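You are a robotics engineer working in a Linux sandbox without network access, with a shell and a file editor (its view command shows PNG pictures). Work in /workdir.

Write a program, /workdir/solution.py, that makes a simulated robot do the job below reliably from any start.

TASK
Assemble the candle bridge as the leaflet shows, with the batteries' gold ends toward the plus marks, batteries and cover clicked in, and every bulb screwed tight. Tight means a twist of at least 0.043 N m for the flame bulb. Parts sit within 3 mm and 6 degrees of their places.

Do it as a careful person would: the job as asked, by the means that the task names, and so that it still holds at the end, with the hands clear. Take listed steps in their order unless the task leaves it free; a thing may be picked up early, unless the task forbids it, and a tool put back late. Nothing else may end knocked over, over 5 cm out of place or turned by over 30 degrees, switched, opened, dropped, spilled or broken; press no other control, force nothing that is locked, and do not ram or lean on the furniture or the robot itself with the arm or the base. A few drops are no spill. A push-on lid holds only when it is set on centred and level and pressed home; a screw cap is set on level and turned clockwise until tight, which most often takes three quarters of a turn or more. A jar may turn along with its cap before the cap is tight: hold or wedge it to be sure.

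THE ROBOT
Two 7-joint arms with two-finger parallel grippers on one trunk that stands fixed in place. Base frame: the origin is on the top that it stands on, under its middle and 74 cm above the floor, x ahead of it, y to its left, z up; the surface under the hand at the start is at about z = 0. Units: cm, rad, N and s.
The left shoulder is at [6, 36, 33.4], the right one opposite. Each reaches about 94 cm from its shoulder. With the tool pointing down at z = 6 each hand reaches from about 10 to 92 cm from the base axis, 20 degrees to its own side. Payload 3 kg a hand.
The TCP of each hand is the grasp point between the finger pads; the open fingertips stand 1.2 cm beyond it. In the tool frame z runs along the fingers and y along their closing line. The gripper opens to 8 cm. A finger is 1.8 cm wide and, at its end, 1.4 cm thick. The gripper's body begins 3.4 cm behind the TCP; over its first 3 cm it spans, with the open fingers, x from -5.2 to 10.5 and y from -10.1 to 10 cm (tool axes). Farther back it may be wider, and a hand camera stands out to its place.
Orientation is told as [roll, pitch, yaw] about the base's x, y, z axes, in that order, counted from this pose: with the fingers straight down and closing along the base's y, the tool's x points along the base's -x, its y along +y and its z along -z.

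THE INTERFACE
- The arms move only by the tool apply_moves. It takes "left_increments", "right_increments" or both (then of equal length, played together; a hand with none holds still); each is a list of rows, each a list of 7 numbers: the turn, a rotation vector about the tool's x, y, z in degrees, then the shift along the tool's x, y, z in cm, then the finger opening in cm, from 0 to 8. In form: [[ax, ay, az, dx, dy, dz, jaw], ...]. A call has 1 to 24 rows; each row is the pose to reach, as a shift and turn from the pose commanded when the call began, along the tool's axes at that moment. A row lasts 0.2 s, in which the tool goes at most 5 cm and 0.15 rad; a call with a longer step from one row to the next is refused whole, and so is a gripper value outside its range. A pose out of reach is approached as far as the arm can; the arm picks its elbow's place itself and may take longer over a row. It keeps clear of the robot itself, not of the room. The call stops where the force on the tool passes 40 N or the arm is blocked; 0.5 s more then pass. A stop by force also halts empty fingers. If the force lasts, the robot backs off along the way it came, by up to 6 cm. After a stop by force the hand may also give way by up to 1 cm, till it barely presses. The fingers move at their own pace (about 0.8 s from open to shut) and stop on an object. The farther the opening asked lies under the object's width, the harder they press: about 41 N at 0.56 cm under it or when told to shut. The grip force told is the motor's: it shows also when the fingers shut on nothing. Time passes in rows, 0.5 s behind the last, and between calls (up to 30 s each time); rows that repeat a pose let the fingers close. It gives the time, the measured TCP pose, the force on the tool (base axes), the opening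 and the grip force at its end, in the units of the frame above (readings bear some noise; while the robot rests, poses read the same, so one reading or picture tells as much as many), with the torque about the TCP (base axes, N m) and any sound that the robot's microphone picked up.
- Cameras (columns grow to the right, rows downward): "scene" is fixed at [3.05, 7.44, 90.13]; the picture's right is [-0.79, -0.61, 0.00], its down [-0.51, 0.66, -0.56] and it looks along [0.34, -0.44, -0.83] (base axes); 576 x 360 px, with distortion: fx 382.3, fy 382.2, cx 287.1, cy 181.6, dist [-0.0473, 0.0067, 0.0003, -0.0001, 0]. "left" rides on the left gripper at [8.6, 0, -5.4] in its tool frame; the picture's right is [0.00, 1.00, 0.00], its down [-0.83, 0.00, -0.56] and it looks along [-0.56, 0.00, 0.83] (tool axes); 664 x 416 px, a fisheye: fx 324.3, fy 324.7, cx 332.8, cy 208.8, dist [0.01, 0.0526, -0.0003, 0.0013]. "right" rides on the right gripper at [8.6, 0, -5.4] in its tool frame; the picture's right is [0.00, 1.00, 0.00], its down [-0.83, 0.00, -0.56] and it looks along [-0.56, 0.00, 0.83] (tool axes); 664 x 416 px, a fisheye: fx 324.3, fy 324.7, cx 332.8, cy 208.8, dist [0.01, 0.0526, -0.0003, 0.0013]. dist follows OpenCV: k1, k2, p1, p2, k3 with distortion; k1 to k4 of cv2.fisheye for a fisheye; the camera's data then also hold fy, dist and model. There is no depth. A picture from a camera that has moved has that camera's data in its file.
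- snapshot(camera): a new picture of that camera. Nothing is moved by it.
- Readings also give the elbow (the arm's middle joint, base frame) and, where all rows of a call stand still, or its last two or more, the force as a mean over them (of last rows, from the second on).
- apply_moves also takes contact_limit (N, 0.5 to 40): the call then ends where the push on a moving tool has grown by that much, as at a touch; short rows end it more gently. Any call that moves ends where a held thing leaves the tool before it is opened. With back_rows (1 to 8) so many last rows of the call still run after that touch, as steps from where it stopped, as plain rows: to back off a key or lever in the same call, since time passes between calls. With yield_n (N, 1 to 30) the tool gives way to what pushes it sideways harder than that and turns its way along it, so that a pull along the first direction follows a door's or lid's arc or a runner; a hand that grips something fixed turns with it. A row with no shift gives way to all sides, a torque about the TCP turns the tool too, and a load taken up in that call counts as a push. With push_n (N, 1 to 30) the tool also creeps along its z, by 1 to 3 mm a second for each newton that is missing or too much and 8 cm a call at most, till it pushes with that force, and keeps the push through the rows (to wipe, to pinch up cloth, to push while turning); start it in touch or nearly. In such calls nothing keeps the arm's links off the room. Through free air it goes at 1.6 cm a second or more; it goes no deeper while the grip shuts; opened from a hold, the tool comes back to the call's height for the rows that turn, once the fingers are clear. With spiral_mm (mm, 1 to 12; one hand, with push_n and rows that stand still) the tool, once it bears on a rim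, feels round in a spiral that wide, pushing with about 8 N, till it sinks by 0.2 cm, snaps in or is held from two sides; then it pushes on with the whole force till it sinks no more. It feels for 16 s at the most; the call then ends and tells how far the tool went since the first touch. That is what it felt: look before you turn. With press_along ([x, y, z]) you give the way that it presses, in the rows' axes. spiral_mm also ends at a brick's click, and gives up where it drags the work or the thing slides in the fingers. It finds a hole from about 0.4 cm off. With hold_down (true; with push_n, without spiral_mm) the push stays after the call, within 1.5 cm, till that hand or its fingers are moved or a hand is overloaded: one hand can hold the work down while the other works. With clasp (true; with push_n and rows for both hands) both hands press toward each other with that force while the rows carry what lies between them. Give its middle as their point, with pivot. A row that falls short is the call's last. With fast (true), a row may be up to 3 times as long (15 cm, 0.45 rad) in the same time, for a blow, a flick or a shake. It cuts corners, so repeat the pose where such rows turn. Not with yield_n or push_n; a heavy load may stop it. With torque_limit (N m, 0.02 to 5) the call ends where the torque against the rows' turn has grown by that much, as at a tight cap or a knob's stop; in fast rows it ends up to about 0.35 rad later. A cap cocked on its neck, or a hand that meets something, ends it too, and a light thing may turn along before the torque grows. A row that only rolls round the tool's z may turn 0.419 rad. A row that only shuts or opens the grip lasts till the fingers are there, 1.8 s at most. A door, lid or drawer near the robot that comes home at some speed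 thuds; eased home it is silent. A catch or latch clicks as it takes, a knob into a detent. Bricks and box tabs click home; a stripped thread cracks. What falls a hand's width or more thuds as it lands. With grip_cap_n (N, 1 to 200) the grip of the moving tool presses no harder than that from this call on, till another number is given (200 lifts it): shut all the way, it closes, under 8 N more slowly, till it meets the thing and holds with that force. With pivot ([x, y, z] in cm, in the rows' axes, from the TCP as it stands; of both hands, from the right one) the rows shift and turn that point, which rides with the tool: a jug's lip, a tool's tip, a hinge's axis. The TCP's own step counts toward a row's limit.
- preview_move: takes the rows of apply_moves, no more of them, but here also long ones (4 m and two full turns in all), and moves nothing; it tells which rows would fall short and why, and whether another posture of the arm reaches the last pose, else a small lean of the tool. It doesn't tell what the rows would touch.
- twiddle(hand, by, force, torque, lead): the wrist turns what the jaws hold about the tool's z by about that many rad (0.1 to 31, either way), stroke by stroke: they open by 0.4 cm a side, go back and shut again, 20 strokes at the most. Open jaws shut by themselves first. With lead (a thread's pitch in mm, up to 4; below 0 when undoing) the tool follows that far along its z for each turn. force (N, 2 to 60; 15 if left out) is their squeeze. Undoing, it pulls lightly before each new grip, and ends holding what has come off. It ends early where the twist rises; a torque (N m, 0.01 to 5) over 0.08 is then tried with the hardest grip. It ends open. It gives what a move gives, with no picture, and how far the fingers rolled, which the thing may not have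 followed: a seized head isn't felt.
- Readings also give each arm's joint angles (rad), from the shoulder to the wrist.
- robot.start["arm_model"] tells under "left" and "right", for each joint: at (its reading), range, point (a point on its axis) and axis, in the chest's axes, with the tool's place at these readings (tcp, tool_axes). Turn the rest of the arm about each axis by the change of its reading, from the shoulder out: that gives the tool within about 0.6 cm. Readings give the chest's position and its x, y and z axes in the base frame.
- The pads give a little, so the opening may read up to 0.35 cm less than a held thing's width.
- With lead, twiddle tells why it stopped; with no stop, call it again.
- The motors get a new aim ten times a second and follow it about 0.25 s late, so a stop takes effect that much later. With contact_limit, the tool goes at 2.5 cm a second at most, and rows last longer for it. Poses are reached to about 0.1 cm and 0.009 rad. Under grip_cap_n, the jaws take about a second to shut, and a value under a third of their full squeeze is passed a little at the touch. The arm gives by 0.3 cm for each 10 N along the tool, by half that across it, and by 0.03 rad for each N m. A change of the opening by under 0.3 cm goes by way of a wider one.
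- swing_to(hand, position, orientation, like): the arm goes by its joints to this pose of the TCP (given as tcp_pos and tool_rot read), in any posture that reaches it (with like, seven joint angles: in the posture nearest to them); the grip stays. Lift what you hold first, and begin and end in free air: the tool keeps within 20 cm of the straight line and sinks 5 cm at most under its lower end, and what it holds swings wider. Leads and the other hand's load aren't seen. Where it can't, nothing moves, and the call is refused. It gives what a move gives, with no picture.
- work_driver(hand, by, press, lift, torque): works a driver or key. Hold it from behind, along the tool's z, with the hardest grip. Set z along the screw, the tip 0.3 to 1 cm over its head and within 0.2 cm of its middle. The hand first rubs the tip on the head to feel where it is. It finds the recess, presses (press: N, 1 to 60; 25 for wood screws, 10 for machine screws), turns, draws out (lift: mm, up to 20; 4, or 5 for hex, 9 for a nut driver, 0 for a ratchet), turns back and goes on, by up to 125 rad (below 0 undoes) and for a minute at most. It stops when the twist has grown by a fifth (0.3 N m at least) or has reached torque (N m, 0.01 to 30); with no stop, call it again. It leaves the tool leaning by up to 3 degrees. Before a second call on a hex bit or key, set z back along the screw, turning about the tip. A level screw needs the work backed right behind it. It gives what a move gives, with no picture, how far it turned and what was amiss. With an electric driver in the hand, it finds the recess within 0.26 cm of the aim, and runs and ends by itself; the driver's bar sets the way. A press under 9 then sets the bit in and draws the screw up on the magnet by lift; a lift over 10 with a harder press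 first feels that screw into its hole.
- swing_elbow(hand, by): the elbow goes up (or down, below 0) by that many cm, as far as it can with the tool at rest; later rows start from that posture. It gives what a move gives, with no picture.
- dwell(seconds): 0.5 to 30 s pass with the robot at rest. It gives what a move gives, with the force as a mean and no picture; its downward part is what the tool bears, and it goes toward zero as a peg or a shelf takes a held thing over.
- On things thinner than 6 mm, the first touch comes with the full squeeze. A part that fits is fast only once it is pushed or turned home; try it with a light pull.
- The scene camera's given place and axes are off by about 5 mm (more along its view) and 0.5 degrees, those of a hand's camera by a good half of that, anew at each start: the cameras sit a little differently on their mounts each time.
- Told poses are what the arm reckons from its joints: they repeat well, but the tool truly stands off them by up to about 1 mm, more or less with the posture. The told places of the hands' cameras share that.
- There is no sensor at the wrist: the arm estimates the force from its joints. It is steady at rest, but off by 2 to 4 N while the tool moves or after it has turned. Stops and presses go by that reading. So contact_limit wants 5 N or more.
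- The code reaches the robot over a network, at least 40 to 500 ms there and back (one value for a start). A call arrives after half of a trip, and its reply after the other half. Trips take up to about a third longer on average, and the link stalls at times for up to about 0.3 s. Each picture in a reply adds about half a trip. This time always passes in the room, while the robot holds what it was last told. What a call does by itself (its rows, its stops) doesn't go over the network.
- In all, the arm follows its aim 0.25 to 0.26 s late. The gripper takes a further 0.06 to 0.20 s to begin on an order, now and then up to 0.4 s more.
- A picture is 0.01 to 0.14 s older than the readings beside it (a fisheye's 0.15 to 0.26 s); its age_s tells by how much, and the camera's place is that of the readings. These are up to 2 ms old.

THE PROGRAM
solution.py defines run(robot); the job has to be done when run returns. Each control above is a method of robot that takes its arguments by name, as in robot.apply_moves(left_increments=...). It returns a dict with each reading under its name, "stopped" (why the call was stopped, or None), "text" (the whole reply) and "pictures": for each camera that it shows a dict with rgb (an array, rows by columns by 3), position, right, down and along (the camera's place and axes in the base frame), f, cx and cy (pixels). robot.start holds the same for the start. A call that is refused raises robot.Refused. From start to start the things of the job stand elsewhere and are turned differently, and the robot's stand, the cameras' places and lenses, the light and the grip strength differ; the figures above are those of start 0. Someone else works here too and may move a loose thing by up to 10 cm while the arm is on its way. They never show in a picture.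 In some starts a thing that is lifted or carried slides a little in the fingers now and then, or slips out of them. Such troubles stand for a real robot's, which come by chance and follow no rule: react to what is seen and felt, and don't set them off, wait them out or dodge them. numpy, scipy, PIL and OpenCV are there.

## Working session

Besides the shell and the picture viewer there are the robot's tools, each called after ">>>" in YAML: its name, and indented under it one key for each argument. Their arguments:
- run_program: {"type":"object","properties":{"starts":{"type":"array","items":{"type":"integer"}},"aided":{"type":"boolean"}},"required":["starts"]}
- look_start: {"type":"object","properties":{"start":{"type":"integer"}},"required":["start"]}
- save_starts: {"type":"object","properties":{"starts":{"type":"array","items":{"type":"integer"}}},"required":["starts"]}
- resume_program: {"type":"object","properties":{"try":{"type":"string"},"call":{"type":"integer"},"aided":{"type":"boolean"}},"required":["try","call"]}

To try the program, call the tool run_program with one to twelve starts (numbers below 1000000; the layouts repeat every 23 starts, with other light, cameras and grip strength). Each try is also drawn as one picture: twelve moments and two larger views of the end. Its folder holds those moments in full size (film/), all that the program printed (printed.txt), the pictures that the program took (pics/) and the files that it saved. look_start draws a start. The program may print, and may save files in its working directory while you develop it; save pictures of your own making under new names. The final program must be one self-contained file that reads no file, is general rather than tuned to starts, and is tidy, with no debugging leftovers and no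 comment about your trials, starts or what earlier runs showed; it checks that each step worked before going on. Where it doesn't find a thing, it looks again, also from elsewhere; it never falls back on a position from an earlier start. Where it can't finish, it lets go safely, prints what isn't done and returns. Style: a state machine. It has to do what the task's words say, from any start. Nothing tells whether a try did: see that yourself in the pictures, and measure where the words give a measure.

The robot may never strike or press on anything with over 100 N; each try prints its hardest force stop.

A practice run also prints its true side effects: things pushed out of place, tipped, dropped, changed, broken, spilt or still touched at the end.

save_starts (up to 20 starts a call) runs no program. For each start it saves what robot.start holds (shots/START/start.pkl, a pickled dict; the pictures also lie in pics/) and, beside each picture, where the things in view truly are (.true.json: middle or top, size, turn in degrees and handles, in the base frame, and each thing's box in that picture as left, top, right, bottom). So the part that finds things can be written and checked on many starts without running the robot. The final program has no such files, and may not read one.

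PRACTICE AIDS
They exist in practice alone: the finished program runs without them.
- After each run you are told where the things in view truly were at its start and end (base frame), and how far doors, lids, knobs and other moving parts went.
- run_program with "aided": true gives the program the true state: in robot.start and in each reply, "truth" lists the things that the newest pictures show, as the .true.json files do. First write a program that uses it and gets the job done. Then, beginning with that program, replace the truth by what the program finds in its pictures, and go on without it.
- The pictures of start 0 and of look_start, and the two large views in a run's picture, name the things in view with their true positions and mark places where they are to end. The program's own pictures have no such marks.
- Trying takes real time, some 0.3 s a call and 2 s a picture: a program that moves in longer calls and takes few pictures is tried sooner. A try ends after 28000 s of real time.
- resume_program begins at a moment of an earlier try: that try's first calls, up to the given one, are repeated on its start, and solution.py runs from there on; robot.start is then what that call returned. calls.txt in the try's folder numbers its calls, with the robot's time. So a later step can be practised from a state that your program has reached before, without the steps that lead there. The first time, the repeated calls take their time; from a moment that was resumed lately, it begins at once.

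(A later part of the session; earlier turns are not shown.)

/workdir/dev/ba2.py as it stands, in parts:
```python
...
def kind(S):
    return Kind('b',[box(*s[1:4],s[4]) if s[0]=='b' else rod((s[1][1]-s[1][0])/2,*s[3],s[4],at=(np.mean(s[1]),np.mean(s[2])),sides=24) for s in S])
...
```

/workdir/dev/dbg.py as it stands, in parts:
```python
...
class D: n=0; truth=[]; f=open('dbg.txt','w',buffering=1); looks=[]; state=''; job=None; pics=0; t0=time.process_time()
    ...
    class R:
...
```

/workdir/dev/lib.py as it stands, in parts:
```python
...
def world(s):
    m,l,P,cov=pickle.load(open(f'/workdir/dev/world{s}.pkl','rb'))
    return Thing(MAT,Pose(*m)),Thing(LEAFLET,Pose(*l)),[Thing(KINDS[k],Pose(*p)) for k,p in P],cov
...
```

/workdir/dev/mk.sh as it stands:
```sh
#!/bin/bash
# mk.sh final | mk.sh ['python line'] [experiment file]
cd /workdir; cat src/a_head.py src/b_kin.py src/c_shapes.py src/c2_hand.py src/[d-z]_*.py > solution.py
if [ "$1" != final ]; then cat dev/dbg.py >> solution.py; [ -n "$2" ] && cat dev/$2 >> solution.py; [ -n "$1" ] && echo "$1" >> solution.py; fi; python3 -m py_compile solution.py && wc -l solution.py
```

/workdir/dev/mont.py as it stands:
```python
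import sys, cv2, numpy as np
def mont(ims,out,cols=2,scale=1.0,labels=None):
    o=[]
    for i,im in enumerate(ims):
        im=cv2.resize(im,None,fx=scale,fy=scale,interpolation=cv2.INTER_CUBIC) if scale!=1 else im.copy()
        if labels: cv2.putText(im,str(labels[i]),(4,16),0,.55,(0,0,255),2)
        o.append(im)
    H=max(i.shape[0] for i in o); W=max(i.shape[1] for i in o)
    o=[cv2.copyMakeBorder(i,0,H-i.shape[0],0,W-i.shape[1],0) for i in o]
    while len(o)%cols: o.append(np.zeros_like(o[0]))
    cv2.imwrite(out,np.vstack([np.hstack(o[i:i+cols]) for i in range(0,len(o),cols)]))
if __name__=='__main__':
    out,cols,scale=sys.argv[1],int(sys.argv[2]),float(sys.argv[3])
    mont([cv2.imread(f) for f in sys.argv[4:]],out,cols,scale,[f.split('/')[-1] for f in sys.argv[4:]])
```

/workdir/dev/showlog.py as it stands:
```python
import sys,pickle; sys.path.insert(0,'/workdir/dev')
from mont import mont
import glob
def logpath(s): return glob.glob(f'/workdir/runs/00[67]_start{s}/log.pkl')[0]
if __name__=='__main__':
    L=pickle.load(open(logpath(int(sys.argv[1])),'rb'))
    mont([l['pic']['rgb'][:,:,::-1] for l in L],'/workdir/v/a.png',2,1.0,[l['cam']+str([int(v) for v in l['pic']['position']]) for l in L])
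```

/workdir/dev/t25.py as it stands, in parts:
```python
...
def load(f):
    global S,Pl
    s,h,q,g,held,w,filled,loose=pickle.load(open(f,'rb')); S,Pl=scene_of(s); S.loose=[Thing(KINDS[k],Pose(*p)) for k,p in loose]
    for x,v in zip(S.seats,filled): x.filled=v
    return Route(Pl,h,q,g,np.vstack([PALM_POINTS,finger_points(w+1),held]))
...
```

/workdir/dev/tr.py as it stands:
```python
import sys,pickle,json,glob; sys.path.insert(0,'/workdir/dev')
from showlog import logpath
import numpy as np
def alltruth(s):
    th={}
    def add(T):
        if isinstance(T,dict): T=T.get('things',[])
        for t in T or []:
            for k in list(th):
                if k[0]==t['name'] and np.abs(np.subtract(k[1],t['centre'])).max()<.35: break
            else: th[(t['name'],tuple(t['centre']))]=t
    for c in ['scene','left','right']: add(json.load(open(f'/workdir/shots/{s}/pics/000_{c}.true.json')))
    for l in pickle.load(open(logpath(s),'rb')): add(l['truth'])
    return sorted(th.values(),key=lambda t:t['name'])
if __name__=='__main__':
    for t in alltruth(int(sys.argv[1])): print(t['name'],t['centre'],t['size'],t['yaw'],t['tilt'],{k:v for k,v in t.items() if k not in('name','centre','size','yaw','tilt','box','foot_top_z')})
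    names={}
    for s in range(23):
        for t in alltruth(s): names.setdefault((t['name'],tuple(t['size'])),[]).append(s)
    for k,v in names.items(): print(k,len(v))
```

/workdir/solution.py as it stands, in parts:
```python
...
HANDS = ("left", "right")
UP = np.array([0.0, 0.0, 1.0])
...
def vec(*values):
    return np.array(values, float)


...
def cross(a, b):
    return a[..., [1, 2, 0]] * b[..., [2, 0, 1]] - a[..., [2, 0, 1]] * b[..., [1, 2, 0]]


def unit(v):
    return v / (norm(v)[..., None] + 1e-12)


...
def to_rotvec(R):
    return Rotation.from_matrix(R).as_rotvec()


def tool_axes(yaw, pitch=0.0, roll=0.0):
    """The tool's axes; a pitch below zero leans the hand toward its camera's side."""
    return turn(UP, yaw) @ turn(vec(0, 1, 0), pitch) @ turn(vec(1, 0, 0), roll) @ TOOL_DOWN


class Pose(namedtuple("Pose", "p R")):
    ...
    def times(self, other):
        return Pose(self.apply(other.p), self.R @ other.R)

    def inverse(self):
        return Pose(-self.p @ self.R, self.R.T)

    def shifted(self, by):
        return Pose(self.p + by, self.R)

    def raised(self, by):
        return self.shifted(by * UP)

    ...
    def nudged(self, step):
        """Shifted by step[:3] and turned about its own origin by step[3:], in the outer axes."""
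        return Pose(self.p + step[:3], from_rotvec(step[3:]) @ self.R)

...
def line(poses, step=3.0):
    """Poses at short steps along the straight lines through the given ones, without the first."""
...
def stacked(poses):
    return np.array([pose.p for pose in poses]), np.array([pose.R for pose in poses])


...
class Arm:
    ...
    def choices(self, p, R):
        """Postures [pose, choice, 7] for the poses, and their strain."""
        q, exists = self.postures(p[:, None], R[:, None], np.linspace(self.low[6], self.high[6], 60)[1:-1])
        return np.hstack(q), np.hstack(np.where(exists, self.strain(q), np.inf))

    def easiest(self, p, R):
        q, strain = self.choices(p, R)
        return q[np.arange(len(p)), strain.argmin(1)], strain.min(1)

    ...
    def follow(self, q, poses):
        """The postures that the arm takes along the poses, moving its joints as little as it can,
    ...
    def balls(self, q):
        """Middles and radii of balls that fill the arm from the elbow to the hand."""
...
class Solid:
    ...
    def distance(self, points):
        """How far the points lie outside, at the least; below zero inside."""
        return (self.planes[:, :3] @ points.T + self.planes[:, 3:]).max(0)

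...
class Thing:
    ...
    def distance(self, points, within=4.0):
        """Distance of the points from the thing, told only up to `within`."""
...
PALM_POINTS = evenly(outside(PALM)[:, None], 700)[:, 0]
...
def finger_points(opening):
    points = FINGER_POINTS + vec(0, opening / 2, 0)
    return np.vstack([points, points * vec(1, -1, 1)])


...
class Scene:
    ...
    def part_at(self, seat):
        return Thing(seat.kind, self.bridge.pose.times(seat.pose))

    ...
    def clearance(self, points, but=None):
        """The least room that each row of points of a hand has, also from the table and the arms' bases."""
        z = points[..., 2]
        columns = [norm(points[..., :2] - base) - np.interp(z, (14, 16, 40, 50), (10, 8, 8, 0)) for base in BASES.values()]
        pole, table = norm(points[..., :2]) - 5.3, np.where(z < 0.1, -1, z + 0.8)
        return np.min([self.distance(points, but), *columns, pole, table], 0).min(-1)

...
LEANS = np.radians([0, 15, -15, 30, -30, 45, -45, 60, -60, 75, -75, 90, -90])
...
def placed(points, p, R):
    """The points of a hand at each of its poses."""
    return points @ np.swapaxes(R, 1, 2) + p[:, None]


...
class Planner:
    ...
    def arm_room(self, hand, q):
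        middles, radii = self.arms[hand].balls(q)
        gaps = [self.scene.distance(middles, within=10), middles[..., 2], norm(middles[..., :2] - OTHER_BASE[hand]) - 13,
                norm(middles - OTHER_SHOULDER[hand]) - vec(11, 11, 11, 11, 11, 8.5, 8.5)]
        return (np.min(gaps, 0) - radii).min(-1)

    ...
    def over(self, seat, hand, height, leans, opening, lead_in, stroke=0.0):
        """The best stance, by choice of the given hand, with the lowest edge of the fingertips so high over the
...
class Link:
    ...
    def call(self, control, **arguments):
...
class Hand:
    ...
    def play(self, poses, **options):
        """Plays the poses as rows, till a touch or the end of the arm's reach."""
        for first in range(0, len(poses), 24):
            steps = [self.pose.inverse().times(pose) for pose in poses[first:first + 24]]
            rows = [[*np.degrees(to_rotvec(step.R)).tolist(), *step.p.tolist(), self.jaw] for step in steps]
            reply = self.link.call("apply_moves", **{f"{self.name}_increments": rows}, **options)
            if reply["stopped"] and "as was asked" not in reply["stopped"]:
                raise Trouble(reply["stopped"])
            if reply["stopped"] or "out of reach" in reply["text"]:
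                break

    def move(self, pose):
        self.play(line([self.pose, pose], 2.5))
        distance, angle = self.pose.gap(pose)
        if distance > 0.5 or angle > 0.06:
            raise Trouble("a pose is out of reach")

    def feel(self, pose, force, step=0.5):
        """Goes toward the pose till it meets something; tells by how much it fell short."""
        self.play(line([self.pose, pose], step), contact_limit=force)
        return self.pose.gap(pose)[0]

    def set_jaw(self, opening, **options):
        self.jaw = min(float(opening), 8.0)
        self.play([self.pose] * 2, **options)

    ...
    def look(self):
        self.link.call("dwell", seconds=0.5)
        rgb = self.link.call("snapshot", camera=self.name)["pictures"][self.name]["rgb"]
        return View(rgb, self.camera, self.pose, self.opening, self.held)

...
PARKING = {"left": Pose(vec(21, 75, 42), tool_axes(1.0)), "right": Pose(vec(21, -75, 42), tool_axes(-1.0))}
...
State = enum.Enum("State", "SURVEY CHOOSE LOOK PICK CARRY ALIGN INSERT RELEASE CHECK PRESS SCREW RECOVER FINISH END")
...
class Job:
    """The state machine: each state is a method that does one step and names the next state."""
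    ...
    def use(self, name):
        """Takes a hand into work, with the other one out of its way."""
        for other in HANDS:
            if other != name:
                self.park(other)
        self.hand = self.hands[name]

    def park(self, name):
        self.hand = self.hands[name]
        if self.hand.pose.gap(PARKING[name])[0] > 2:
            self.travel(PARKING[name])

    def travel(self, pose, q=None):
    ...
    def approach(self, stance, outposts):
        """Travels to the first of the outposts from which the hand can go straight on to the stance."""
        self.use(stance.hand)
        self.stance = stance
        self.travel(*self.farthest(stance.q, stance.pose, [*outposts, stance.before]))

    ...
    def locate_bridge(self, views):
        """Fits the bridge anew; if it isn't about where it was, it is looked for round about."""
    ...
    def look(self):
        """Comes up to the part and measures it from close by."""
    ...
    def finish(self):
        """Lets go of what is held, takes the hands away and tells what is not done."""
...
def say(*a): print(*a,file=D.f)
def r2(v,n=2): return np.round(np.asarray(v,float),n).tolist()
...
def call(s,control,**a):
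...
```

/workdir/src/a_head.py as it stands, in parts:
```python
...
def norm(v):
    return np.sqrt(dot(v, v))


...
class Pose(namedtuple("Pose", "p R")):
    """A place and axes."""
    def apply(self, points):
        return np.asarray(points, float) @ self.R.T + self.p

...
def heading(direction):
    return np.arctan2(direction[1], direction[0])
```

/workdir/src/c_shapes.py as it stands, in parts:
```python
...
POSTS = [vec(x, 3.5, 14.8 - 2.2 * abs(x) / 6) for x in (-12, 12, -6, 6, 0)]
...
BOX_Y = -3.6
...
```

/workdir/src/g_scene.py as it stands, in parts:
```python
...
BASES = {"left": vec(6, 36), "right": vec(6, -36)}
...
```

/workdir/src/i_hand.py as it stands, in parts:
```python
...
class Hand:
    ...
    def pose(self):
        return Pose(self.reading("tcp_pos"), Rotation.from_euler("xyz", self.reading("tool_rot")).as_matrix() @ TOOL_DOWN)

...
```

```bash
cd /workdir; export OMP_NUM_THREADS=1 OPENBLAS_NUM_THREADS=1; cat dev/t22.py; cat > dev/t40.py <<'E'
from lib import *
for s in range(23):
    m,b=pickle.load(open(f'/workdir/dev/cal{s}.pkl','rb')); B=Pose(*b); mat,leaf,parts,cov=world(s)
    P=B.apply(np.array(sorted(POSTS,key=lambda p:p[0]))); C=B.apply([0,BOX_Y,0])
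    rb=lambda p:min(norm(p[:2]-b) for b in BASES.values())
    print(s,'c',B.p[:2].round(0),'yaw',round(np.degrees(heading(B.R[:,0]))),'posts r',[int(rb(p)) for p in P],'pole',int(norm(P[:,:2]).min()),'box',int(rb(C)),int(norm(C[:2])),'mat',mat.pose.p[:2].round(0),'near:',[(p.kind.name[:3],int(rb(p.pose.p))) for p in parts if rb(p.pose.p)<24],[(p.kind.name[:3],'pole',int(norm(p.pose.p[:2]))) for p in parts if norm(p.pose.p[:2])<17])
E
cd dev; python3 t40.py
```

```text
exec(open('/workdir/dev/lib.py').read()); import os
def scene_of(s):
    d=pickle.load(open(f'/workdir/shots/{s}/start.pkl','rb')); ch=Pose(np.array(d['chest position']),np.array(d['chest axes']).T)
    A={h:Arm(d['arm_model'][h],ch) for h in HANDS}; m,l,P,cov=world(s); b=Thing(BRIDGE,Pose(*pickle.load(open(f'/workdir/dev/cal{s}.pkl','rb'))[1]))
    S=Scene(b,m,l); S.loose=P; S.clutter.covered=cov
    for c in cov: S.clutter.gaps[c]=CELL*(ndimage.distance_transform_edt(~cov[c])-ndimage.distance_transform_edt(cov[c]))
    return S,Planner(S,A)
tl=lambda st:int(np.degrees(np.arccos(-st.pose.R[2,2].clip(-1,1))))
def show(t): return '%s%.1f(%d/%d%s)'%(t.pick.hand[0],t.cost,tl(t.pick),tl(t.place),(' z%.1f'%t.place.pose.p[2])*(t.part.kind is COVER)+'~'*bool(t.grip.aside)+''.join(c for c,st in zip('pP',(t.pick,t.place)) if abs(st.q[4])>1.8))
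def far(st,ends): return next(g for g in (Pl.along(st.hand,st.q,st.pose,e) for e in ends) if g is not None)
def trip(t):
    h=t.pick.hand; o=''; pts=np.vstack([PALM_POINTS,finger_points(t.grip.width+1)]); q=Q[h]
    for st,held in ((t.pick,0),(t.place,1)):
        g=far(st,[st.before.raised(5),st.before.raised(3),st.before] if held else [st.pose.backed(d) for d in (13,10,7,4)])
        t0=time.time(); r=Route(Pl,h,q,g,np.vstack([pts,t.grip.pose.local(t.part.kind.hull)]) if held else pts).find(); TT[0]+=time.time()-t0
        if r is None: o+='!route%d'%held; pickle.dump((s,h,q,g,t.grip.pose.local(t.part.kind.hull) if held else np.zeros((0,3)),t.grip.width,[x.filled for x in S.seats],[(p.kind.name,tuple(p.pose)) for p in S.loose]),open('/tmp/fail%d_%d.pkl'%(s,len(hops)),'wb'))
        else: hops.append(len(r))
        q=far(st,[st.pose.raised(d) for d in (6,4.8,3.6,2)]+[st.after])
        if not held: S.loose.remove(t.part)
    S.loose.append(t.part); Q[h]=g; return o
if __name__=='__main__':
  for s in map(int,sys.argv[1:]):
    S,Pl=scene_of(s); out=''; t0=time.time(); last=None; Q={h:Pl.arms[h].at for h in HANDS}; hops=[]; TT=[0]
    for seat in S.seats[:int(os.environ.get('N',18))]:
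        if seat.kind is not last: out+=' |'+seat.kind.name[:3]; last=seat.kind
        while True:
            t=Pl.next_transfer(seat); to=t and t.seat
            if t: out+=trip(t)
            if to or not t: break
            out+=' [%s %s]'%(t.part.kind.name[:3],show(t)); t.part.pose=t.place.pose.times(t.grip.pose.inverse()); t.part.set_aside+=1
        if t: out+=' '+(show(t) if t.cost>2 else t.pick.hand[0]); S.loose.remove(t.part)
        else: out+=' NONE'
        seat.filled=True
    print(s,'%.0fs'%(time.time()-t0),'%.0fs'%TT[0],np.bincount(hops)[1:],out,flush=True)
0 c [ 33. -46.] yaw -25 posts r [17, 23, 28, 34, 40] pole 44 box 28 58 mat [ 38. -49.] near: [('sle', 16)] []
1 c [35. -7.] yaw 83 posts r [30, 34, 39, 44, 40] pole 32 box 43 39 mat [38. -9.] near: [('cov', 20), ('bul', 21), ('dri', 17)] [('bul', 'pole', 14), ('dri', 'pole', 16)]
2 c [32.  1.] yaw -87 posts r [36, 41, 45, 43, 39] pole 35 box 41 28 mat [38.  1.] near: [('cov', 21), ('bul', 22), ('dri', 16)] [('bul', 'pole', 15)]
3 c [36. -9.] yaw -85 posts r [46, 46, 43, 40, 37] pole 38 box 37 34 mat [38. -9.] near: [('sle', 21), ('bat', 23), ('bul', 20), ('dri', 13)] [('dri', 'pole', 12), ('dri', 'pole', 12)]
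4 c [33.  1.] yaw -90 posts r [38, 41, 46, 44, 39] pole 36 box 41 29 mat [38.  1.] near: [('sle', 17), ('sle', 19), ('bat', 15), ('bul', 21), ('dri', 13), ('dri', 20)] [('cov', 'pole', 14)]
5 c [ 29. -39.] yaw -90 posts r [27, 26, 26, 27, 30] pole 42 box 19 46 mat [ 38. -39.] near: [('sle', 15), ('bul', 13)] []
6 c [ 13. -16.] yaw 7 posts r [22, 22, 24, 27, 30] pole 13 box 17 23 mat [33. -9.] near: [('cov', 16), ('sle', 16), ('dri', 17)] [('sle', 'pole', 16), ('bul', 'pole', 13)]
7 c [23. -1.] yaw 28 posts r [32, 36, 37, 37, 38] pole 11 box 36 25 mat [37.  1.] near: [('cov', 22), ('sle', 19), ('bul', 18), ('dri', 23), ('dri', 21)] [('sle', 'pole', 15)]
8 c [ 22. -20.] yaw -5 posts r [21, 22, 25, 29, 33] pole 18 box 20 31 mat [ 38. -18.] near: [('cov', 15)] []
9 c [ 33. -10.] yaw 92 posts r [27, 30, 34, 39, 41] pole 29 box 40 38 mat [38. -9.] near: [('cov', 23), ('bat', 21), ('dri', 22)] [('cov', 'pole', 16)]
10 c [ 33. -10.] yaw -89 posts r [45, 44, 40, 36, 33] pole 36 box 35 31 mat [38. -9.] near: [('bul', 23), ('bul', 21), ('dri', 17)] []
11 c [34.  3.] yaw -88 posts r [37, 40, 45, 45, 41] pole 37 box 40 30 mat [38.  1.] near: [('sle', 18), ('bat', 21), ('bul', 13), ('dri', 17), ('dri', 19)] []
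12 c [ 25. -22.] yaw -79 posts r [32, 29, 26, 24, 24] pole 27 box 20 31 mat [ 33. -24.] near: [('sle', 21), ('bul', 19), ('bul', 12), ('bul', 15)] [('dri', 'pole', 12), ('dri', 'pole', 10)]
13 c [31. -8.] yaw -85 posts r [41, 44, 40, 36, 33] pole 33 box 35 28 mat [38. -9.] near: [('cov', 19), ('sle', 14), ('dri', 20)] []
14 c [32. -9.] yaw -93 posts r [44, 44, 39, 35, 32] pole 35 box 35 29 mat [38. -9.] near: [('cov', 22), ('sle', 20), ('bat', 13), ('dri', 19)] [('bul', 'pole', 15)]
15 c [33.  1.] yaw -90 posts r [38, 41, 46, 43, 39] pole 36 box 41 29 mat [38.  1.] near: [('cov', 19), ('sle', 18), ('dri', 13), ('dri', 19)] [('bul', 'pole', 16)]
16 c [ 27. -30.] yaw 98 posts r [19, 18, 18, 20, 23] pole 28 box 25 42 mat [ 38. -28.] near: [('sle', 15), ('bul', 20), ('dri', 15)] [('sle', 'pole', 16), ('dri', 'pole', 11)]
17 c [ 36. -19.] yaw -86 posts r [43, 40, 37, 35, 34] pole 38 box 30 37 mat [ 38. -19.] near: [('cov', 19), ('sle', 23), ('bul', 19)] []
18 c [ 20. -58.] yaw -176 posts r [35, 32, 29, 27, 26] pole 62 box 22 57 mat [ 38. -49.] near: [('sle', 13), ('dri', 15)] []
19 c [33.  2.] yaw -89 posts r [36, 40, 45, 44, 40] pole 36 box 40 29 mat [38.  1.] near: [('cov', 23), ('sle', 12), ('dri', 18)] [('sle', 'pole', 14), ('dri', 'pole', 16), ('dri', 'pole', 10)]
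20 c [33. -0.] yaw -95 posts r [40, 43, 46, 42, 37] pole 36 box 42 29 mat [38.  1.] near: [('sle', 20), ('sle', 14), ('bul', 18), ('bul', 23), ('bul', 17), ('dri', 16)] [('bul', 'pole', 16)]
21 c [24.  1.] yaw -90 posts r [31, 36, 41, 37, 32] pole 27 box 38 20 mat [38.  2.] near: [('cov', 22), ('sle', 16), ('dri', 13)] [('dri', 'pole', 13)]
22 c [ 33. -28.] yaw -90 posts r [36, 33, 31, 30, 31] pole 40 box 24 41 mat [ 38. -28.] near: [('bat', 16), ('bul', 14), ('bul', 23), ('bul', 19), ('dri', 22)] [('dri', 'pole', 12)]
```

```bash
cd /workdir; grep -h -B3 -A3 "would meet" runs/027_start108/dbg.txt | head -24 | cut -c1-330; python3 - <<'E'
import pickle,numpy as np
np.set_printoptions(precision=2,suppress=True,linewidth=150)
d=pickle.load(open('/workdir/shots/0/start.pkl','rb'))
for h in ('left','right'):
    m=d['arm_model'][h]; print(h); print(np.c_[m['at'],m['range'],m['point'],m['axis']]); print(m['tcp'])
E
```

```text
LOOK drip ring at -6 cm cpu=64/305
 swing_to REFUSED : it found no way there; nothing moved [20.9, -18.1, 30.0] [1.18, 0.07, 0.13, 2.07, -0.01, 1.0, -2.62]
 swing_to REFUSED : it found no way there; nothing moved [21.2, -18.5, 23.1] [1.18, 0.17, 0.12, 2.13, -0.04, 0.84, -2.61]
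 #252 apply l t=384 p=[21.11, -18.27, 19.33] r=[0.0, 0.01, 2.35] F=[0.3, -1.3, -0.1] o=4.51 g=0.1  ['left hand out of reach, approached as far as the arm can: row 2 (row 2: the arm would meet the other arm; shor']
  TROUBLE a pose is out of reach
RECOVER drip ring at -6 cm cpu=64/305
 #254 apply l t=387 p=[21.12, -18.27, 19.32] r=[0.0, 0.01, 2.35] F=[0.5, -1.1, -0.3] o=5.51 g=0.0  
 #255 apply l t=388 p=[21.12, -18.27, 19.32] r=[0.0, 0.01, 2.35] F=[0.5, -0.8, -0.3] o=5.51 g=0.1  ['left hand out of reach, approached as far as the arm can: row 1 (row 1: the arm would meet the other arm; shor']
CHOOSE drip ring at -6 cm cpu=64/305
   right cost=4.0 drip ring at [9.7, -5.7, 0.6] grip=4 seat
LOOK drip ring at -6 cm cpu=70/305
 swing_to REFUSED : it found no way there; nothing moved [21.1, -18.3, 30.0] [1.17, 0.08, 0.13, 2.06, -0.02, 1.0, -2.62]
 swing_to REFUSED : it found no way there; nothing moved [21.2, -18.6, 24.6] [1.17, 0.15, 0.13, 2.11, -0.03, 0.87, -2.61]
 #256 apply l t=394 p=[21.12, -18.27, 19.32] r=[0.0, 0.01, 2.35] F=[0.8, -1.4, -0.2] o=5.51 g=0.0  ['left hand out of reach, approached as far as the arm can: row 1 (row 1: the arm would meet the other arm; shor']
  TROUBLE a pose is out of reach
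RECOVER drip ring at -6 cm cpu=71/305
 #258 apply l t=397 p=[21.12, -18.27, 19.31] r=[0.0, 0.01, 2.35] F=[0.7, -1.7, -0.4] o=6.51 g=0.0  
 #259 apply l t=398 p=[21.12, -18.27, 19.32] r=[0.0, 0.01, 2.35] F=[1.1, -1.4, -0.3] o=6.51 g=0.1  ['left hand out of reach, approached as far as the arm can: row 1 (row 1: the arm would meet the other arm; shor']
CHOOSE drip ring at -6 cm cpu=71/305
   right cost=4.0 drip ring at [9.7, -5.7, 0.6] grip=4 seat
LOOK drip ring at -6 cm cpu=76/305
 swing_to REFUSED : it found no way there; nothing moved [21.1, -18.3, 30.0] [1.17, 0.08, 0.13, 2.06, -0.02, 1.0, -2.62]
 swing_to REFUSED : it found no way there; nothing moved [21.2, -18.6, 24.6] [1.17, 0.15, 0.13, 2.11, -0.03, 0.87, -2.61]
 #260 apply l t=404 p=[21.12, -18.27, 19.32] r=[0.0, 0.01, 2.35] F=[0.7, -1.0, -0.9] o=6.51 g=0.0  ['left hand out of reach, approached as far as the arm can: row 1 (row 1: the arm would meet the other arm; shor']
left
[[ 0.64 -2.86  2.86  6.   36.    0.    0.    0.   -1.  ]
 [ 0.36 -1.73  1.73  6.   36.    0.    0.6   0.8   0.  ]
 [ 0.11 -2.86  2.86 14.92 29.33 29.58 -0.28  0.21 -0.94]
 [ 1.55  0.1   3.04 20.5  23.98 26.69  0.68  0.73 -0.04]
 [-0.04 -2.86  2.86 48.93 -2.69 21.95 -0.68  0.65  0.33]
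 [ 1.24 -0.58  3.12 48.93 -2.69 21.95  0.69  0.72  0.  ]
 [ 0.76 -3.65  2.08 55.31 -8.77 11.26 -0.    0.    1.  ]]
[55.31, -8.77, 1.26]
right
[[ -0.71  -2.86   2.86   6.   -36.     0.     0.     0.     1.  ]
 [ -0.43  -1.73   1.73   6.   -36.     0.     0.65   0.76   0.  ]
 [ -0.51  -2.86   2.86  -3.93 -27.47  28.77  -0.31   0.27   0.91]
 [  2.49   0.1    3.04  -1.58 -34.8   31.75   0.91   0.37   0.2 ]
 [ -0.24  -2.86   2.86  14.93 -68.17  19.23   0.42  -0.75  -0.51]
 [  1.04  -0.58   3.12  14.93 -68.17  19.23   0.87   0.49   0.  ]
 [ -1.06  -3.65   2.08  19.24 -75.84   8.53   0.     0.    -1.  ]]
[19.24, -75.84, -1.47]
```

```bash
cd /workdir; ls runs/027_start108/ | grep -v "^ck"; ls runs/027_start108/film; python3 -c "
import cv2,numpy as np,glob
f=sorted(glob.glob('runs/027_start108/film/*'))
a=cv2.imread(f[-1]); print(a.shape)
"
```

```text
calls.txt
dbg.txt
film
film.png
looks.pkl
pics
printed.txt
solution.py
00_0s.png
01_22s.png
02_61s.png
03_91s.png
04_126s.png
05_163s.png
06_205s.png
07_260s.png
08_326s.png
09_426s.png
10_538s.png
11_642s.png
(400, 640, 3)
```

View /workdir/runs/027_start108/film/09_426s.png

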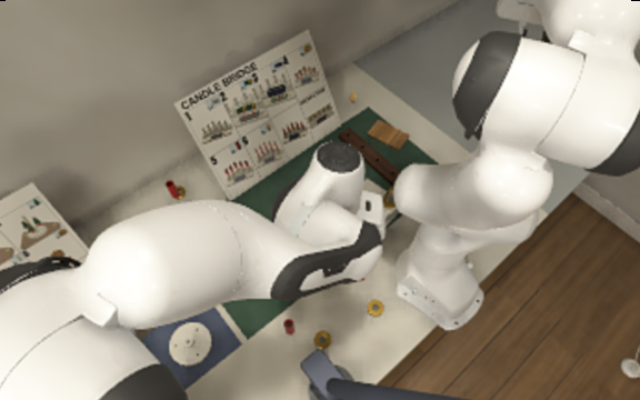

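```bash
cd /workdir; cat > dev/x20.py <<'E'

import os,re
def probes(J,seed,N):
    rng=np.random.default_rng(seed); S,Pl=J.scene,J.planner; out=[]
    def room(hand,q,poses):
        track,ok=J.hands[hand].arm.follow(q,poses)
        pts=placed(np.vstack([PALM_POINTS,finger_points(4)]),*stacked(poses)); 
        far=norm(pts[...,:2])>6
        d=np.where(far,S.distance(pts),9).min(); m,r=J.hands[hand].arm.balls(track); 
        return ok and d>1.0 and pts[...,2].min()>0.8 and (np.where(norm(m[...,:2])>14,S.distance(m,within=10),99)-r).min()>1 and (m[...,2]-r).min()>1
    def rec(tag,r):
        t=[l for l in r['text'].split('\n') if 'out of reach' in l]
        out.append(dict(tag=tag,hand=J.hand.name,q={h:J.hands[h].q for h in HANDS},text=(t[0] if t else ''),stopped=r['stopped'],pose=tuple(J.hand.pose)))
        pickle.dump(out,open('probes.pkl','wb')); return t or r['stopped']
    def rows(h,poses):
        steps=[h.pose.inverse().times(p) for p in poses[:24]]
        return J.link.call('apply_moves',**{h.name+'_increments':[[*np.degrees(to_rotvec(s.R)).tolist(),*s.p.tolist(),4.] for s in steps]})
    n=0; fails=0
    while n<N and fails<25:
        name=HANDS[(n//12+seed)%2]; other=HANDS[1-HANDS.index(name)]; sg=1 if other=='left' else -1
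        try:
            if n%12==0:
                J.use(other); q1=rng.uniform(-2.3,0.3); (qp,),_=J.hand.arm.easiest(*stacked([PARKING[other]]))
                qq=qp.copy(); qq[1]=0; qq[0]=q1; qq[2]=qp[0]+qp[2]-q1; qq[3]=1.9; qq[4]=0; qq[5]=1.2
                J.travel(J.hand.arm.pose(qq),qq); J.park(name) if False else 0
            J.hand=h=J.hands[name]; kind=rng.choice(['other','own','pole'],p=[.5,.37,.13])
            for _ in range(3000):
                c=BASES[other] if kind=='other' else BASES[name] if kind=='own' else vec(0,0)
                a=rng.uniform(-.7,1.9)*(-sg) if kind=='other' else rng.uniform(-1.4,1.9)*sg if kind=='own' else rng.uniform(-1.5,1.5)
                d=vec(np.cos(a),np.sin(a),0); r0={'other':rng.uniform(9,18),'own':rng.uniform(11,22),'pole':rng.uniform(4,9)}[kind]
                R=tool_axes(rng.uniform(-np.pi,np.pi),rng.choice([0,0,0,.26,-.26,.52,-.52,.8,-.8]),rng.choice([0,0,0,.2,-.2]))
                z=rng.choice([rng.uniform(2.2,8),rng.uniform(8,24)]); tgt=Pose(vec(*c,z)+r0*d,R); st=tgt.shifted(d*rng.uniform(8,16)+UP*rng.uniform(0,4))
                (Q,),(C,)=h.arm.choices(*stacked([st])); ok=np.flatnonzero(C<C.min()+(3 if kind=='own' else .3))
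                if not np.isfinite(C.min()): continue
                q=Q[rng.choice(ok)]
                if Pl.arm_room(name,q)<2 or S.clearance(st.apply(PALM_POINTS)[None])[0]<1.5: continue
                if room(name,q,line([st,tgt],2)): break
            n+=1; say('PROBE',n,kind)
            J.travel(st,q); out.append(dict(tag='start',hand=name,q={x:J.hands[x].q for x in HANDS},text='',stopped=None,pose=tuple(h.pose)))
            rec(kind,rows(h,line([h.pose,tgt],1.0)))
            if rec('back',rows(h,line([h.pose,st],2.0))):
                for k,v in enumerate([d,UP,-UP,cross(d,UP),-cross(d,UP),d+UP]):
                    if not rec(f'escape{k}',rows(h,line([h.pose,h.pose.shifted(3*v)],1.5))) and not rec('back2',rows(h,line([h.pose,st],2.0))): break
        except Trouble as e:
            say('TROUBLE',e); fails+=1; n+=(n%12==0)
    J.finish()
def drag(J,big):
    S=J.scene; seat=S.seats[-1]
    st=J.planner.over(seat,'left',-1.6-1.9,LEANS[:5],3,3); J.approach(st,[st.before.raised(3)]); h=J.hand
    h.set_jaw(3); h.move(st.before); J.locate_bridge([h.look()]); h.feel(st.pose,8)
    away=unit(vec(*(S.bridge.pose.p[:2]-BASES['right']),0))
    for step in [np.r_[4*away,0,0,0],vec(0,0,0,0,0,.3),np.r_[4*cross(UP,away),0,0,0]]+[vec(0,8,0,0,0,.4)]*big:
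        h.set_jaw(0,grip_cap_n=200); a=h.pose; post=Pose(S.part_at(seat).pose.p,np.eye(3)); mv=post.nudged(step).times(post.inverse())
        h.play(line([a,mv.times(a)],.6)); S.bridge.pose=mv.times(S.bridge.pose); say('EXPECT',r2(S.bridge.pose.p),np.degrees(heading(S.bridge.pose.R[:,0])))
        h.set_jaw(3); b=h.pose; h.move(b.raised(4)); J.locate_bridge([h.look()]); h.move(b)
    h.move(b.raised(6)); J.finish()
def run(robot):
    J=Job(robot); J.step(State.SURVEY); J.step(State.CHOOSE); s=int(os.getcwd().split('start')[-1])
    try: drag(J,s%23==5) if s%23 in (0,5) else probes(J,s,96)
    except Exception: say(traceback.format_exc()); raise
E
dev/mk.sh "" x20.py; tail -3 solution.py
```

```text
2042 solution.py
    J=Job(robot); J.step(State.SURVEY); J.step(State.CHOOSE); s=int(os.getcwd().split('start')[-1])
    try: drag(J,s%23==5) if s%23 in (0,5) else probes(J,s,96)
    except Exception: say(traceback.format_exc()); raise
```

>>> run_program:
  starts: [0,5,17,9,10,8]
  aided: true

```text
start 0: the program crashed; ended at 86 s after 52 calls; force stops 0; side effects: none; picture: runs/028_start0/film.png
truly, at the start (base frame, cm): candle bridge middle [32.7, -46.1, 7.4], turned -25.0 degrees; drip ring middle [22.4, -18.3, 0.6], turned -45.0 degrees; candle sleeve middle [17.8, -24.1, 2.9], turned -177.0 degrees; drip ring middle [58.8, -11.9, 0.6], turned -32.0 degrees; candle sleeve middle [26.5, -13.4, 1.0], turned -24.0 degrees; drip ring middle [32.1, -15.6, 0.6], turned 96.0 degrees; candle sleeve middle [41.8, -30.3, 2.9], turned 148.0 degrees; drip ring middle [42.7, -14.8, 0.6], turned 26.0 degrees; candle sleeve middle [65.1, -19.2, 1.0], turned -40.0 degrees; drip ring middle [68.4, -14.3, 0.6], turned 75.0 degrees; candle sleeve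 middle [49.0, -13.4, 1.0], turned -96.0 degrees; flame bulb middle [45.3, -61.9, 2.6], turned 53.0 degrees; flame bulb middle [27.0, -63.0, 2.6], turned 63.0 degrees; flame bulb middle [30.2, -89.0, 2.6], turned 119.0 degrees; flame bulb middle [50.8, -64.4, 2.6], turned 25.0 degrees; flame bulb middle [36.0, -78.6, 2.6], turned 0.0 degrees
truly, at the end (base frame, cm): candle bridge middle [34.5, -46.8, 7.4], turned -24.0 degrees; drip ring middle [22.4, -18.3, 0.6], turned -45.0 degrees; candle sleeve middle [17.8, -24.1, 2.9], turned -177.0 degrees; candle sleeve middle [26.5, -13.4, 1.0], turned -24.0 degrees; drip ring middle [32.1, -15.6, 0.6], turned 96.0 degrees; candle sleeve middle [41.8, -30.3, 2.9], turned 148.0 degrees; candle sleeve middle [65.1, -19.2, 1.0], turned -40.0 degrees; drip ring middle [68.4, -14.3, 0.6], turned 75.0 degrees; flame bulb middle [45.3, -61.9, 2.6], turned 53.0 degrees; flame bulb middle [27.0, -63.0, 2.6], turned 63.0 degrees; flame bulb middle [30.2, -89.0, 2.6], turned 119.0 degrees; flame bulb middle [50.8, -64.4, 2.6], turned 25.0 degrees; flame bulb middle [36.0, -78.6, 2.6], turned 0.0 degrees; battery middle [18.0, -66.6, 1.3], turned -110.0 degrees; battery middle [39.0, -62.0, 1.3], turned 6.0 degrees; battery cover middle [9.8, -75.3, 1.6], turned 23.0 degrees
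Traceback (most recent call last):
  File "solution.py", line 2041, in run
    try: drag(J,s%23==5) if s%23 in (0,5) else probes(J,s,96)
         ~~~~^^^^^^^^^^^
  File "solution.py", line 2037, in drag
    h.set_jaw(3); b=h.pose; h.move(b.raised(4)); J.locate_bridge([h.look()]); h.move(b)
                                                 ~~~~~~~~~~~~~~~^^^^^^^^^^^^
  File "solution.py", line 1616, in locate_bridge
    raise Trouble("the bridge is not to be seen at its place")
<run_path>.Trouble: the bridge is not to be seen at its place

start 5: the program ran to its end; ended at 122 s after 71 calls; force stops 0; side effects: cb pegs was pushed out of place; picture: runs/028_start5/film.png
truly, at the start (base frame, cm): candle bridge middle [28.6, -39.2, 7.4], turned -91.0 degrees; drip ring middle [23.7, -9.4, 0.6], turned -22.0 degrees; candle sleeve middle [42.9, -23.3, 2.9], turned 168.0 degrees; drip ring middle [16.6, -13.9, 0.6], turned 66.0 degrees; candle sleeve middle [21.7, -0.9, 2.9], turned -129.0 degrees; drip ring middle [65.8, -11.0, 0.6], turned -88.0 degrees; candle sleeve middle [18.8, -45.0, 2.9], turned -118.0 degrees; drip ring middle [31.3, -4.7, 0.6], turned 59.0 degrees; candle sleeve middle [54.5, -13.3, 2.9], turned -105.0 degrees; drip ring middle [49.6, -25.3, 0.6], turned 50.0 degrees; candle sleeve middle [48.9, -47.5, 2.9], turned 81.0 degrees; flame bulb middle [3.5, -49.4, 2.6], turned 19.0 degrees; flame bulb middle [15.8, -73.9, 2.6], turned -73.0 degrees; flame bulb middle [42.6, -30.4, 2.6], turned -104.0 degrees; flame bulb middle [39.0, -51.8, 2.6], turned 153.0 degrees; flame bulb middle [44.6, -39.8, 2.6], turned -29.0 degrees
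truly, at the end (base frame, cm): candle bridge middle [32.9, -28.5, 7.4], turned -79.0 degrees; drip ring middle [23.1, -7.2, 0.6], turned -12.0 degrees; candle sleeve middle [42.9, -23.3, 2.9], turned 168.0 degrees; drip ring middle [16.6, -13.9, 0.6], turned 66.0 degrees; candle sleeve middle [21.7, -0.9, 2.9], turned -129.0 degrees; drip ring middle [65.8, -11.0, 0.6], turned -88.0 degrees; candle sleeve middle [18.8, -45.0, 2.9], turned -118.0 degrees; drip ring middle [31.3, -4.7, 0.6], turned 59.0 degrees; candle sleeve middle [54.5, -13.3, 2.9], turned -105.0 degrees; drip ring middle [49.6, -25.3, 0.6], turned 50.0 degrees; candle sleeve middle [48.9, -47.5, 2.9], turned 81.0 degrees; flame bulb middle [3.5, -49.4, 2.6], turned 19.0 degrees; flame bulb middle [15.8, -73.9, 2.6], turned -73.0 degrees; flame bulb middle [42.6, -30.4, 2.6], turned -104.0 degrees; flame bulb middle [43.6, -52.5, 1.0], turned 82.0 degrees; flame bulb middle [44.6, -39.8, 2.6], turned -29.0 degrees
not done: battery at -3 cm, battery at +3 cm, cover at +0 cm, drip ring at -12 cm, drip ring at +12 cm, drip ring at -6 cm, drip ring at +6 cm, drip ring at +0 cm, sleeve at -12 cm, sleeve at +12 cm, sleeve at -6 cm, sleeve at +6 cm, sleeve at +0 cm, bulb at -12 cm, bulb at +12 cm, bulb at -6 cm, bulb at +6 cm, bulb at +0 cm

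start 17: the program ran to its end; ended at 1111 s after 634 calls; force stops 0; side effects: none; picture: runs/028_start17/film.png
truly, at the start (base frame, cm): candle bridge middle [35.6, -18.9, 7.4], turned -86.0 degrees; drip ring middle [23.6, 12.4, 0.6], turned 92.0 degrees; candle sleeve middle [49.6, 14.1, 2.9], turned -174.0 degrees; drip ring middle [45.6, 12.8, 0.6], turned -83.0 degrees; candle sleeve middle [64.7, 13.9, 4.0], turned 144.0 degrees; drip ring middle [64.1, 13.8, 0.6], turned -140.0 degrees; candle sleeve middle [51.2, 11.6, 1.0], turned 86.0 degrees; drip ring middle [33.4, 18.8, 0.6], turned -109.0 degrees; candle sleeve middle [35.7, 13.2, 2.9], turned 16.0 degrees; drip ring middle [48.1, -8.0, 0.6], turned 57.0 degrees; candle sleeve middle [22.4, 18.9, 2.9], turned -1.0 degrees; flame bulb middle [35.3, -59.2, 2.6], turned 78.0 degrees; flame bulb middle [19.7, -21.5, 2.6], turned -110.0 degrees; flame bulb middle [57.7, -43.9, 2.6], turned -36.0 degrees; flame bulb middle [47.7, -21.8, 2.6], turned -32.0 degrees; flame bulb middle [55.0, -48.2, 3.4], turned 40.0 degrees
truly, at the end (base frame, cm): candle bridge middle [35.6, -18.9, 7.4], turned -86.0 degrees; drip ring middle [23.6, 12.4, 0.6], turned 92.0 degrees; candle sleeve middle [49.6, 14.1, 2.9], turned -174.0 degrees; drip ring middle [45.6, 12.8, 0.6], turned -83.0 degrees; candle sleeve middle [64.7, 13.9, 4.0], turned 144.0 degrees; drip ring middle [64.1, 13.8, 0.6], turned -140.0 degrees; candle sleeve middle [51.2, 11.6, 1.0], turned 86.0 degrees; drip ring middle [33.4, 18.8, 0.6], turned -109.0 degrees; candle sleeve middle [35.7, 13.2, 2.9], turned 16.0 degrees; drip ring middle [48.1, -8.0, 0.6], turned 57.0 degrees; candle sleeve middle [22.4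, 18.9, 2.9], turned -1.0 degrees; flame bulb middle [35.3, -59.2, 2.6], turned 78.0 degrees; flame bulb middle [19.7, -21.5, 2.6], turned -110.0 degrees; flame bulb middle [57.7, -43.9, 2.6], turned -36.0 degrees; flame bulb middle [47.7, -21.8, 2.6], turned -32.0 degrees; flame bulb middle [55.0, -48.2, 3.4], turned 40.0 degrees
not done: battery at -3 cm, battery at +3 cm, cover at +0 cm, drip ring at -12 cm, drip ring at +12 cm, drip ring at -6 cm, drip ring at +6 cm, drip ring at +0 cm, sleeve at -12 cm, sleeve at +12 cm, sleeve at -6 cm, sleeve at +6 cm, sleeve at +0 cm, bulb at -12 cm, bulb at +12 cm, bulb at -6 cm, bulb at +6 cm, bulb at +0 cm

start 9: the program ran to its end; ended at 1209 s after 583 calls; force stops 1, the hardest at 40 N; side effects: none; picture: runs/028_start9/film.png
truly, at the start (base frame, cm): candle bridge middle [33.1, -10.1, 7.4], turned 92.0 degrees; drip ring middle [49.7, 24.2, 0.6], turned -106.0 degrees; candle sleeve middle [49.6, 3.3, 2.9], turned 95.0 degrees; drip ring middle [21.4, -16.6, 0.6], turned 157.0 degrees; candle sleeve middle [44.1, 10.2, 1.0], turned -177.0 degrees; drip ring middle [15.0, 15.2, 0.6], turned 27.0 degrees; candle sleeve middle [56.0, 26.4, 2.9], turned 160.0 degrees; drip ring middle [31.3, 25.8, 0.6], turned -112.0 degrees; candle sleeve middle [21.9, 6.8, 2.9], turned 73.0 degrees; drip ring middle [48.2, 7.1, 0.6], turned -163.0 degrees; candle sleeve middle [30.3, 29.9, 2.9], turned 28.0 degrees; flame bulb middle [28.4, 9.9, 2.6], turned -56.0 degrees; flame bulb middle [45.7, -12.9, 2.6], turned 7.0 degrees; flame bulb middle [44.4, -22.4, 2.6], turned -142.0 degrees; flame bulb middle [53.8, -35.1, 2.6], turned 163.0 degrees; flame bulb middle [42.8, -47.1, 2.6], turned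 -64.0 degrees
truly, at the end (base frame, cm): candle bridge middle [33.1, -10.1, 7.4], turned 92.0 degrees; drip ring middle [49.7, 24.2, 0.6], turned -106.0 degrees; candle sleeve middle [49.6, 3.3, 2.9], turned 95.0 degrees; drip ring middle [21.4, -16.6, 0.6], turned 157.0 degrees; candle sleeve middle [44.1, 10.2, 1.0], turned -177.0 degrees; drip ring middle [15.0, 15.2, 0.6], turned 27.0 degrees; candle sleeve middle [56.0, 26.4, 2.9], turned 160.0 degrees; drip ring middle [31.3, 25.8, 0.6], turned -112.0 degrees; candle sleeve middle [21.9, 6.8, 2.9], turned 73.0 degrees; drip ring middle [48.2, 7.1, 0.6], turned -163.0 degrees; candle sleeve middle [30.3, 29.9, 2.9], turned 28.0 degrees; flame bulb middle [28.4, 9.9, 2.6], turned -56.0 degrees; flame bulb middle [44.4, -22.4, 2.6], turned -142.0 degrees; flame bulb middle [53.8, -35.1, 2.6], turned 163.0 degrees; flame bulb middle [42.8, -47.1, 2.6], turned -64.0 degrees; battery middle [42.1, -37.9, 2.1], turned 80.0 degrees
not done: battery at -3 cm, battery at +3 cm, cover at +0 cm, drip ring at -12 cm, drip ring at +12 cm, drip ring at -6 cm, drip ring at +6 cm, drip ring at +0 cm, sleeve at -12 cm, sleeve at +12 cm, sleeve at -6 cm, sleeve at +6 cm, sleeve at +0 cm, bulb at -12 cm, bulb at +12 cm, bulb at -6 cm, bulb at +6 cm, bulb at +0 cm

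start 10: the program ran to its end; ended at 1356 s after 558 calls; force stops 0; side effects: none; picture: runs/028_start10/film.png
truly, at the start (base frame, cm): candle bridge middle [33.1, -9.9, 7.4], turned -89.0 degrees; drip ring middle [46.0, 4.1, 0.6], turned -46.0 degrees; candle sleeve middle [34.4, 12.4, 4.1], turned -43.0 degrees; drip ring middle [21.4, 27.8, 0.6], turned -59.0 degrees; candle sleeve middle [60.8, 23.9, 2.9], turned -118.0 degrees; drip ring middle [58.2, 19.9, 0.6], turned 70.0 degrees; drip ring middle [46.0, -18.1, 0.6], turned -9.0 degrees; candle sleeve middle [49.3, 5.7, 2.9], turned -31.0 degrees; drip ring middle [58.3, 27.9, 0.6], turned 159.0 degrees; candle sleeve middle [51.5, 18.4, 2.9], turned 23.0 degrees; flame bulb middle [21.6, -18.2, 2.6], turned 22.0 degrees; flame bulb middle [48.2, -5.0, 2.6], turned 6.0 degrees; flame bulb middle [47.3, -13.0, 2.6], turned 9.0 degrees; flame bulb middle [43.4, -6.8, 2.6], turned -109.0 degrees; battery middle [62.9, -33.5, 1.3], turned -172.0 degrees; battery middle [61.0, -40.9, 1.3], turned -141.0 degrees
truly, at the end (base frame, cm): candle bridge middle [33.1, -9.9, 7.4], turned -89.0 degrees; drip ring middle [46.0, 4.1, 0.6], turned -46.0 degrees; candle sleeve middle [34.4, 12.4, 4.1], turned -43.0 degrees; drip ring middle [21.4, 27.8, 0.6], turned -59.0 degrees; candle sleeve middle [60.8, 23.9, 2.9], turned -118.0 degrees; drip ring middle [58.2, 19.9, 0.6], turned 70.0 degrees; candle sleeve middle [19.6, 10.2, 2.9], turned -71.0 degrees; drip ring middle [46.0, -18.1, 0.6], turned -9.0 degrees; candle sleeve middle [49.3, 5.7, 2.9], turned -31.0 degrees; drip ring middle [58.3, 27.9, 0.6], turned 159.0 degrees; candle sleeve middle [51.5, 18.4, 2.9], turned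 23.0 degrees; flame bulb middle [21.6, -18.2, 2.6], turned 22.0 degrees; flame bulb middle [11.2, -15.2, 2.6], turned 144.0 degrees; flame bulb middle [48.2, -5.0, 2.6], turned 6.0 degrees; flame bulb middle [47.3, -13.0, 2.6], turned 9.0 degrees; flame bulb middle [43.4, -6.8, 2.6], turned -109.0 degrees
not done: battery at -3 cm, battery at +3 cm, cover at +0 cm, drip ring at -12 cm, drip ring at +12 cm, drip ring at -6 cm, drip ring at +6 cm, drip ring at +0 cm, sleeve at -12 cm, sleeve at +12 cm, sleeve at -6 cm, sleeve at +6 cm, sleeve at +0 cm, bulb at -12 cm, bulb at +12 cm, bulb at -6 cm, bulb at +6 cm, bulb at +0 cm

start 8: the program ran to its end; ended at 1006 s after 611 calls; force stops 2, the hardest at 60 N; side effects: none; picture: runs/028_start8/film.png
truly, at the start (base frame, cm): candle bridge middle [22.1, -19.7, 7.4], turned -5.0 degrees; drip ring middle [24.3, 16.8, 0.6], turned 14.0 degrees; candle sleeve middle [16.9, 3.7, 2.9], turned -108.0 degrees; drip ring middle [56.6, 10.5, 0.6], turned 53.0 degrees; candle sleeve middle [50.7, -14.0, 2.9], turned -51.0 degrees; drip ring middle [28.1, -3.0, 0.6], turned 110.0 degrees; candle sleeve middle [50.8, -24.7, 2.9], turned -16.0 degrees; drip ring middle [54.8, 18.5, 0.6], turned 94.0 degrees; candle sleeve middle [57.5, 13.8, 2.9], turned -52.0 degrees; drip ring middle [40.5, -4.4, 0.6], turned -174.0 degrees; candle sleeve middle [60.1, 7.0, 1.0], turned 48.0 degrees; flame bulb middle [58.1, -51.0, 2.6], turned 143.0 degrees; flame bulb middle [55.7, -46.5, 2.6], turned -64.0 degrees; flame bulb middle [38.9, -32.9, 2.6], turned 175.0 degrees; flame bulb middle [47.7, -56.6, 2.6], turned 165.0 degrees; flame bulb middle [45.0, -16.8, 2.6], turned -23.0 degrees
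truly, at the end (base frame, cm): candle bridge middle [22.1, -19.7, 7.4], turned -5.0 degrees; drip ring middle [18.1, 17.1, 0.6], turned 27.0 degrees; candle sleeve middle [16.9, 3.7, 2.9], turned -108.0 degrees; drip ring middle [56.6, 10.5, 0.6], turned 53.0 degrees; candle sleeve middle [50.7, -14.0, 2.9], turned -51.0 degrees; drip ring middle [28.1, -3.0, 0.6], turned 110.0 degrees; candle sleeve middle [50.8, -24.7, 2.9], turned -16.0 degrees; drip ring middle [54.8, 18.5, 0.6], turned 94.0 degrees; candle sleeve middle [57.5, 13.8, 2.9], turned -52.0 degrees; drip ring middle [40.5, -4.4, 0.6], turned -174.0 degrees; candle sleeve middle [60.1, 7.0, 1.0], turned 48.0 degrees; flame bulb middle [58.1, -51.0, 2.6], turned 143.0 degrees; flame bulb middle [55.7, -46.5, 2.6], turned -64.0 degrees; flame bulb middle [37.1, -30.0, 1.0], turned -120.0 degrees; flame bulb middle [47.7, -56.6, 2.6], turned 165.0 degrees; flame bulb middle [45.0, -16.8, 2.6], turned -23.0 degrees
not done: battery at -3 cm, battery at +3 cm, cover at +0 cm, drip ring at -12 cm, drip ring at +12 cm, drip ring at -6 cm, drip ring at +6 cm, drip ring at +0 cm, sleeve at -12 cm, sleeve at +12 cm, sleeve at -6 cm, sleeve at +6 cm, sleeve at +0 cm, bulb at -12 cm, bulb at +12 cm, bulb at -6 cm, bulb at +6 cm, bulb at +0 cm
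```

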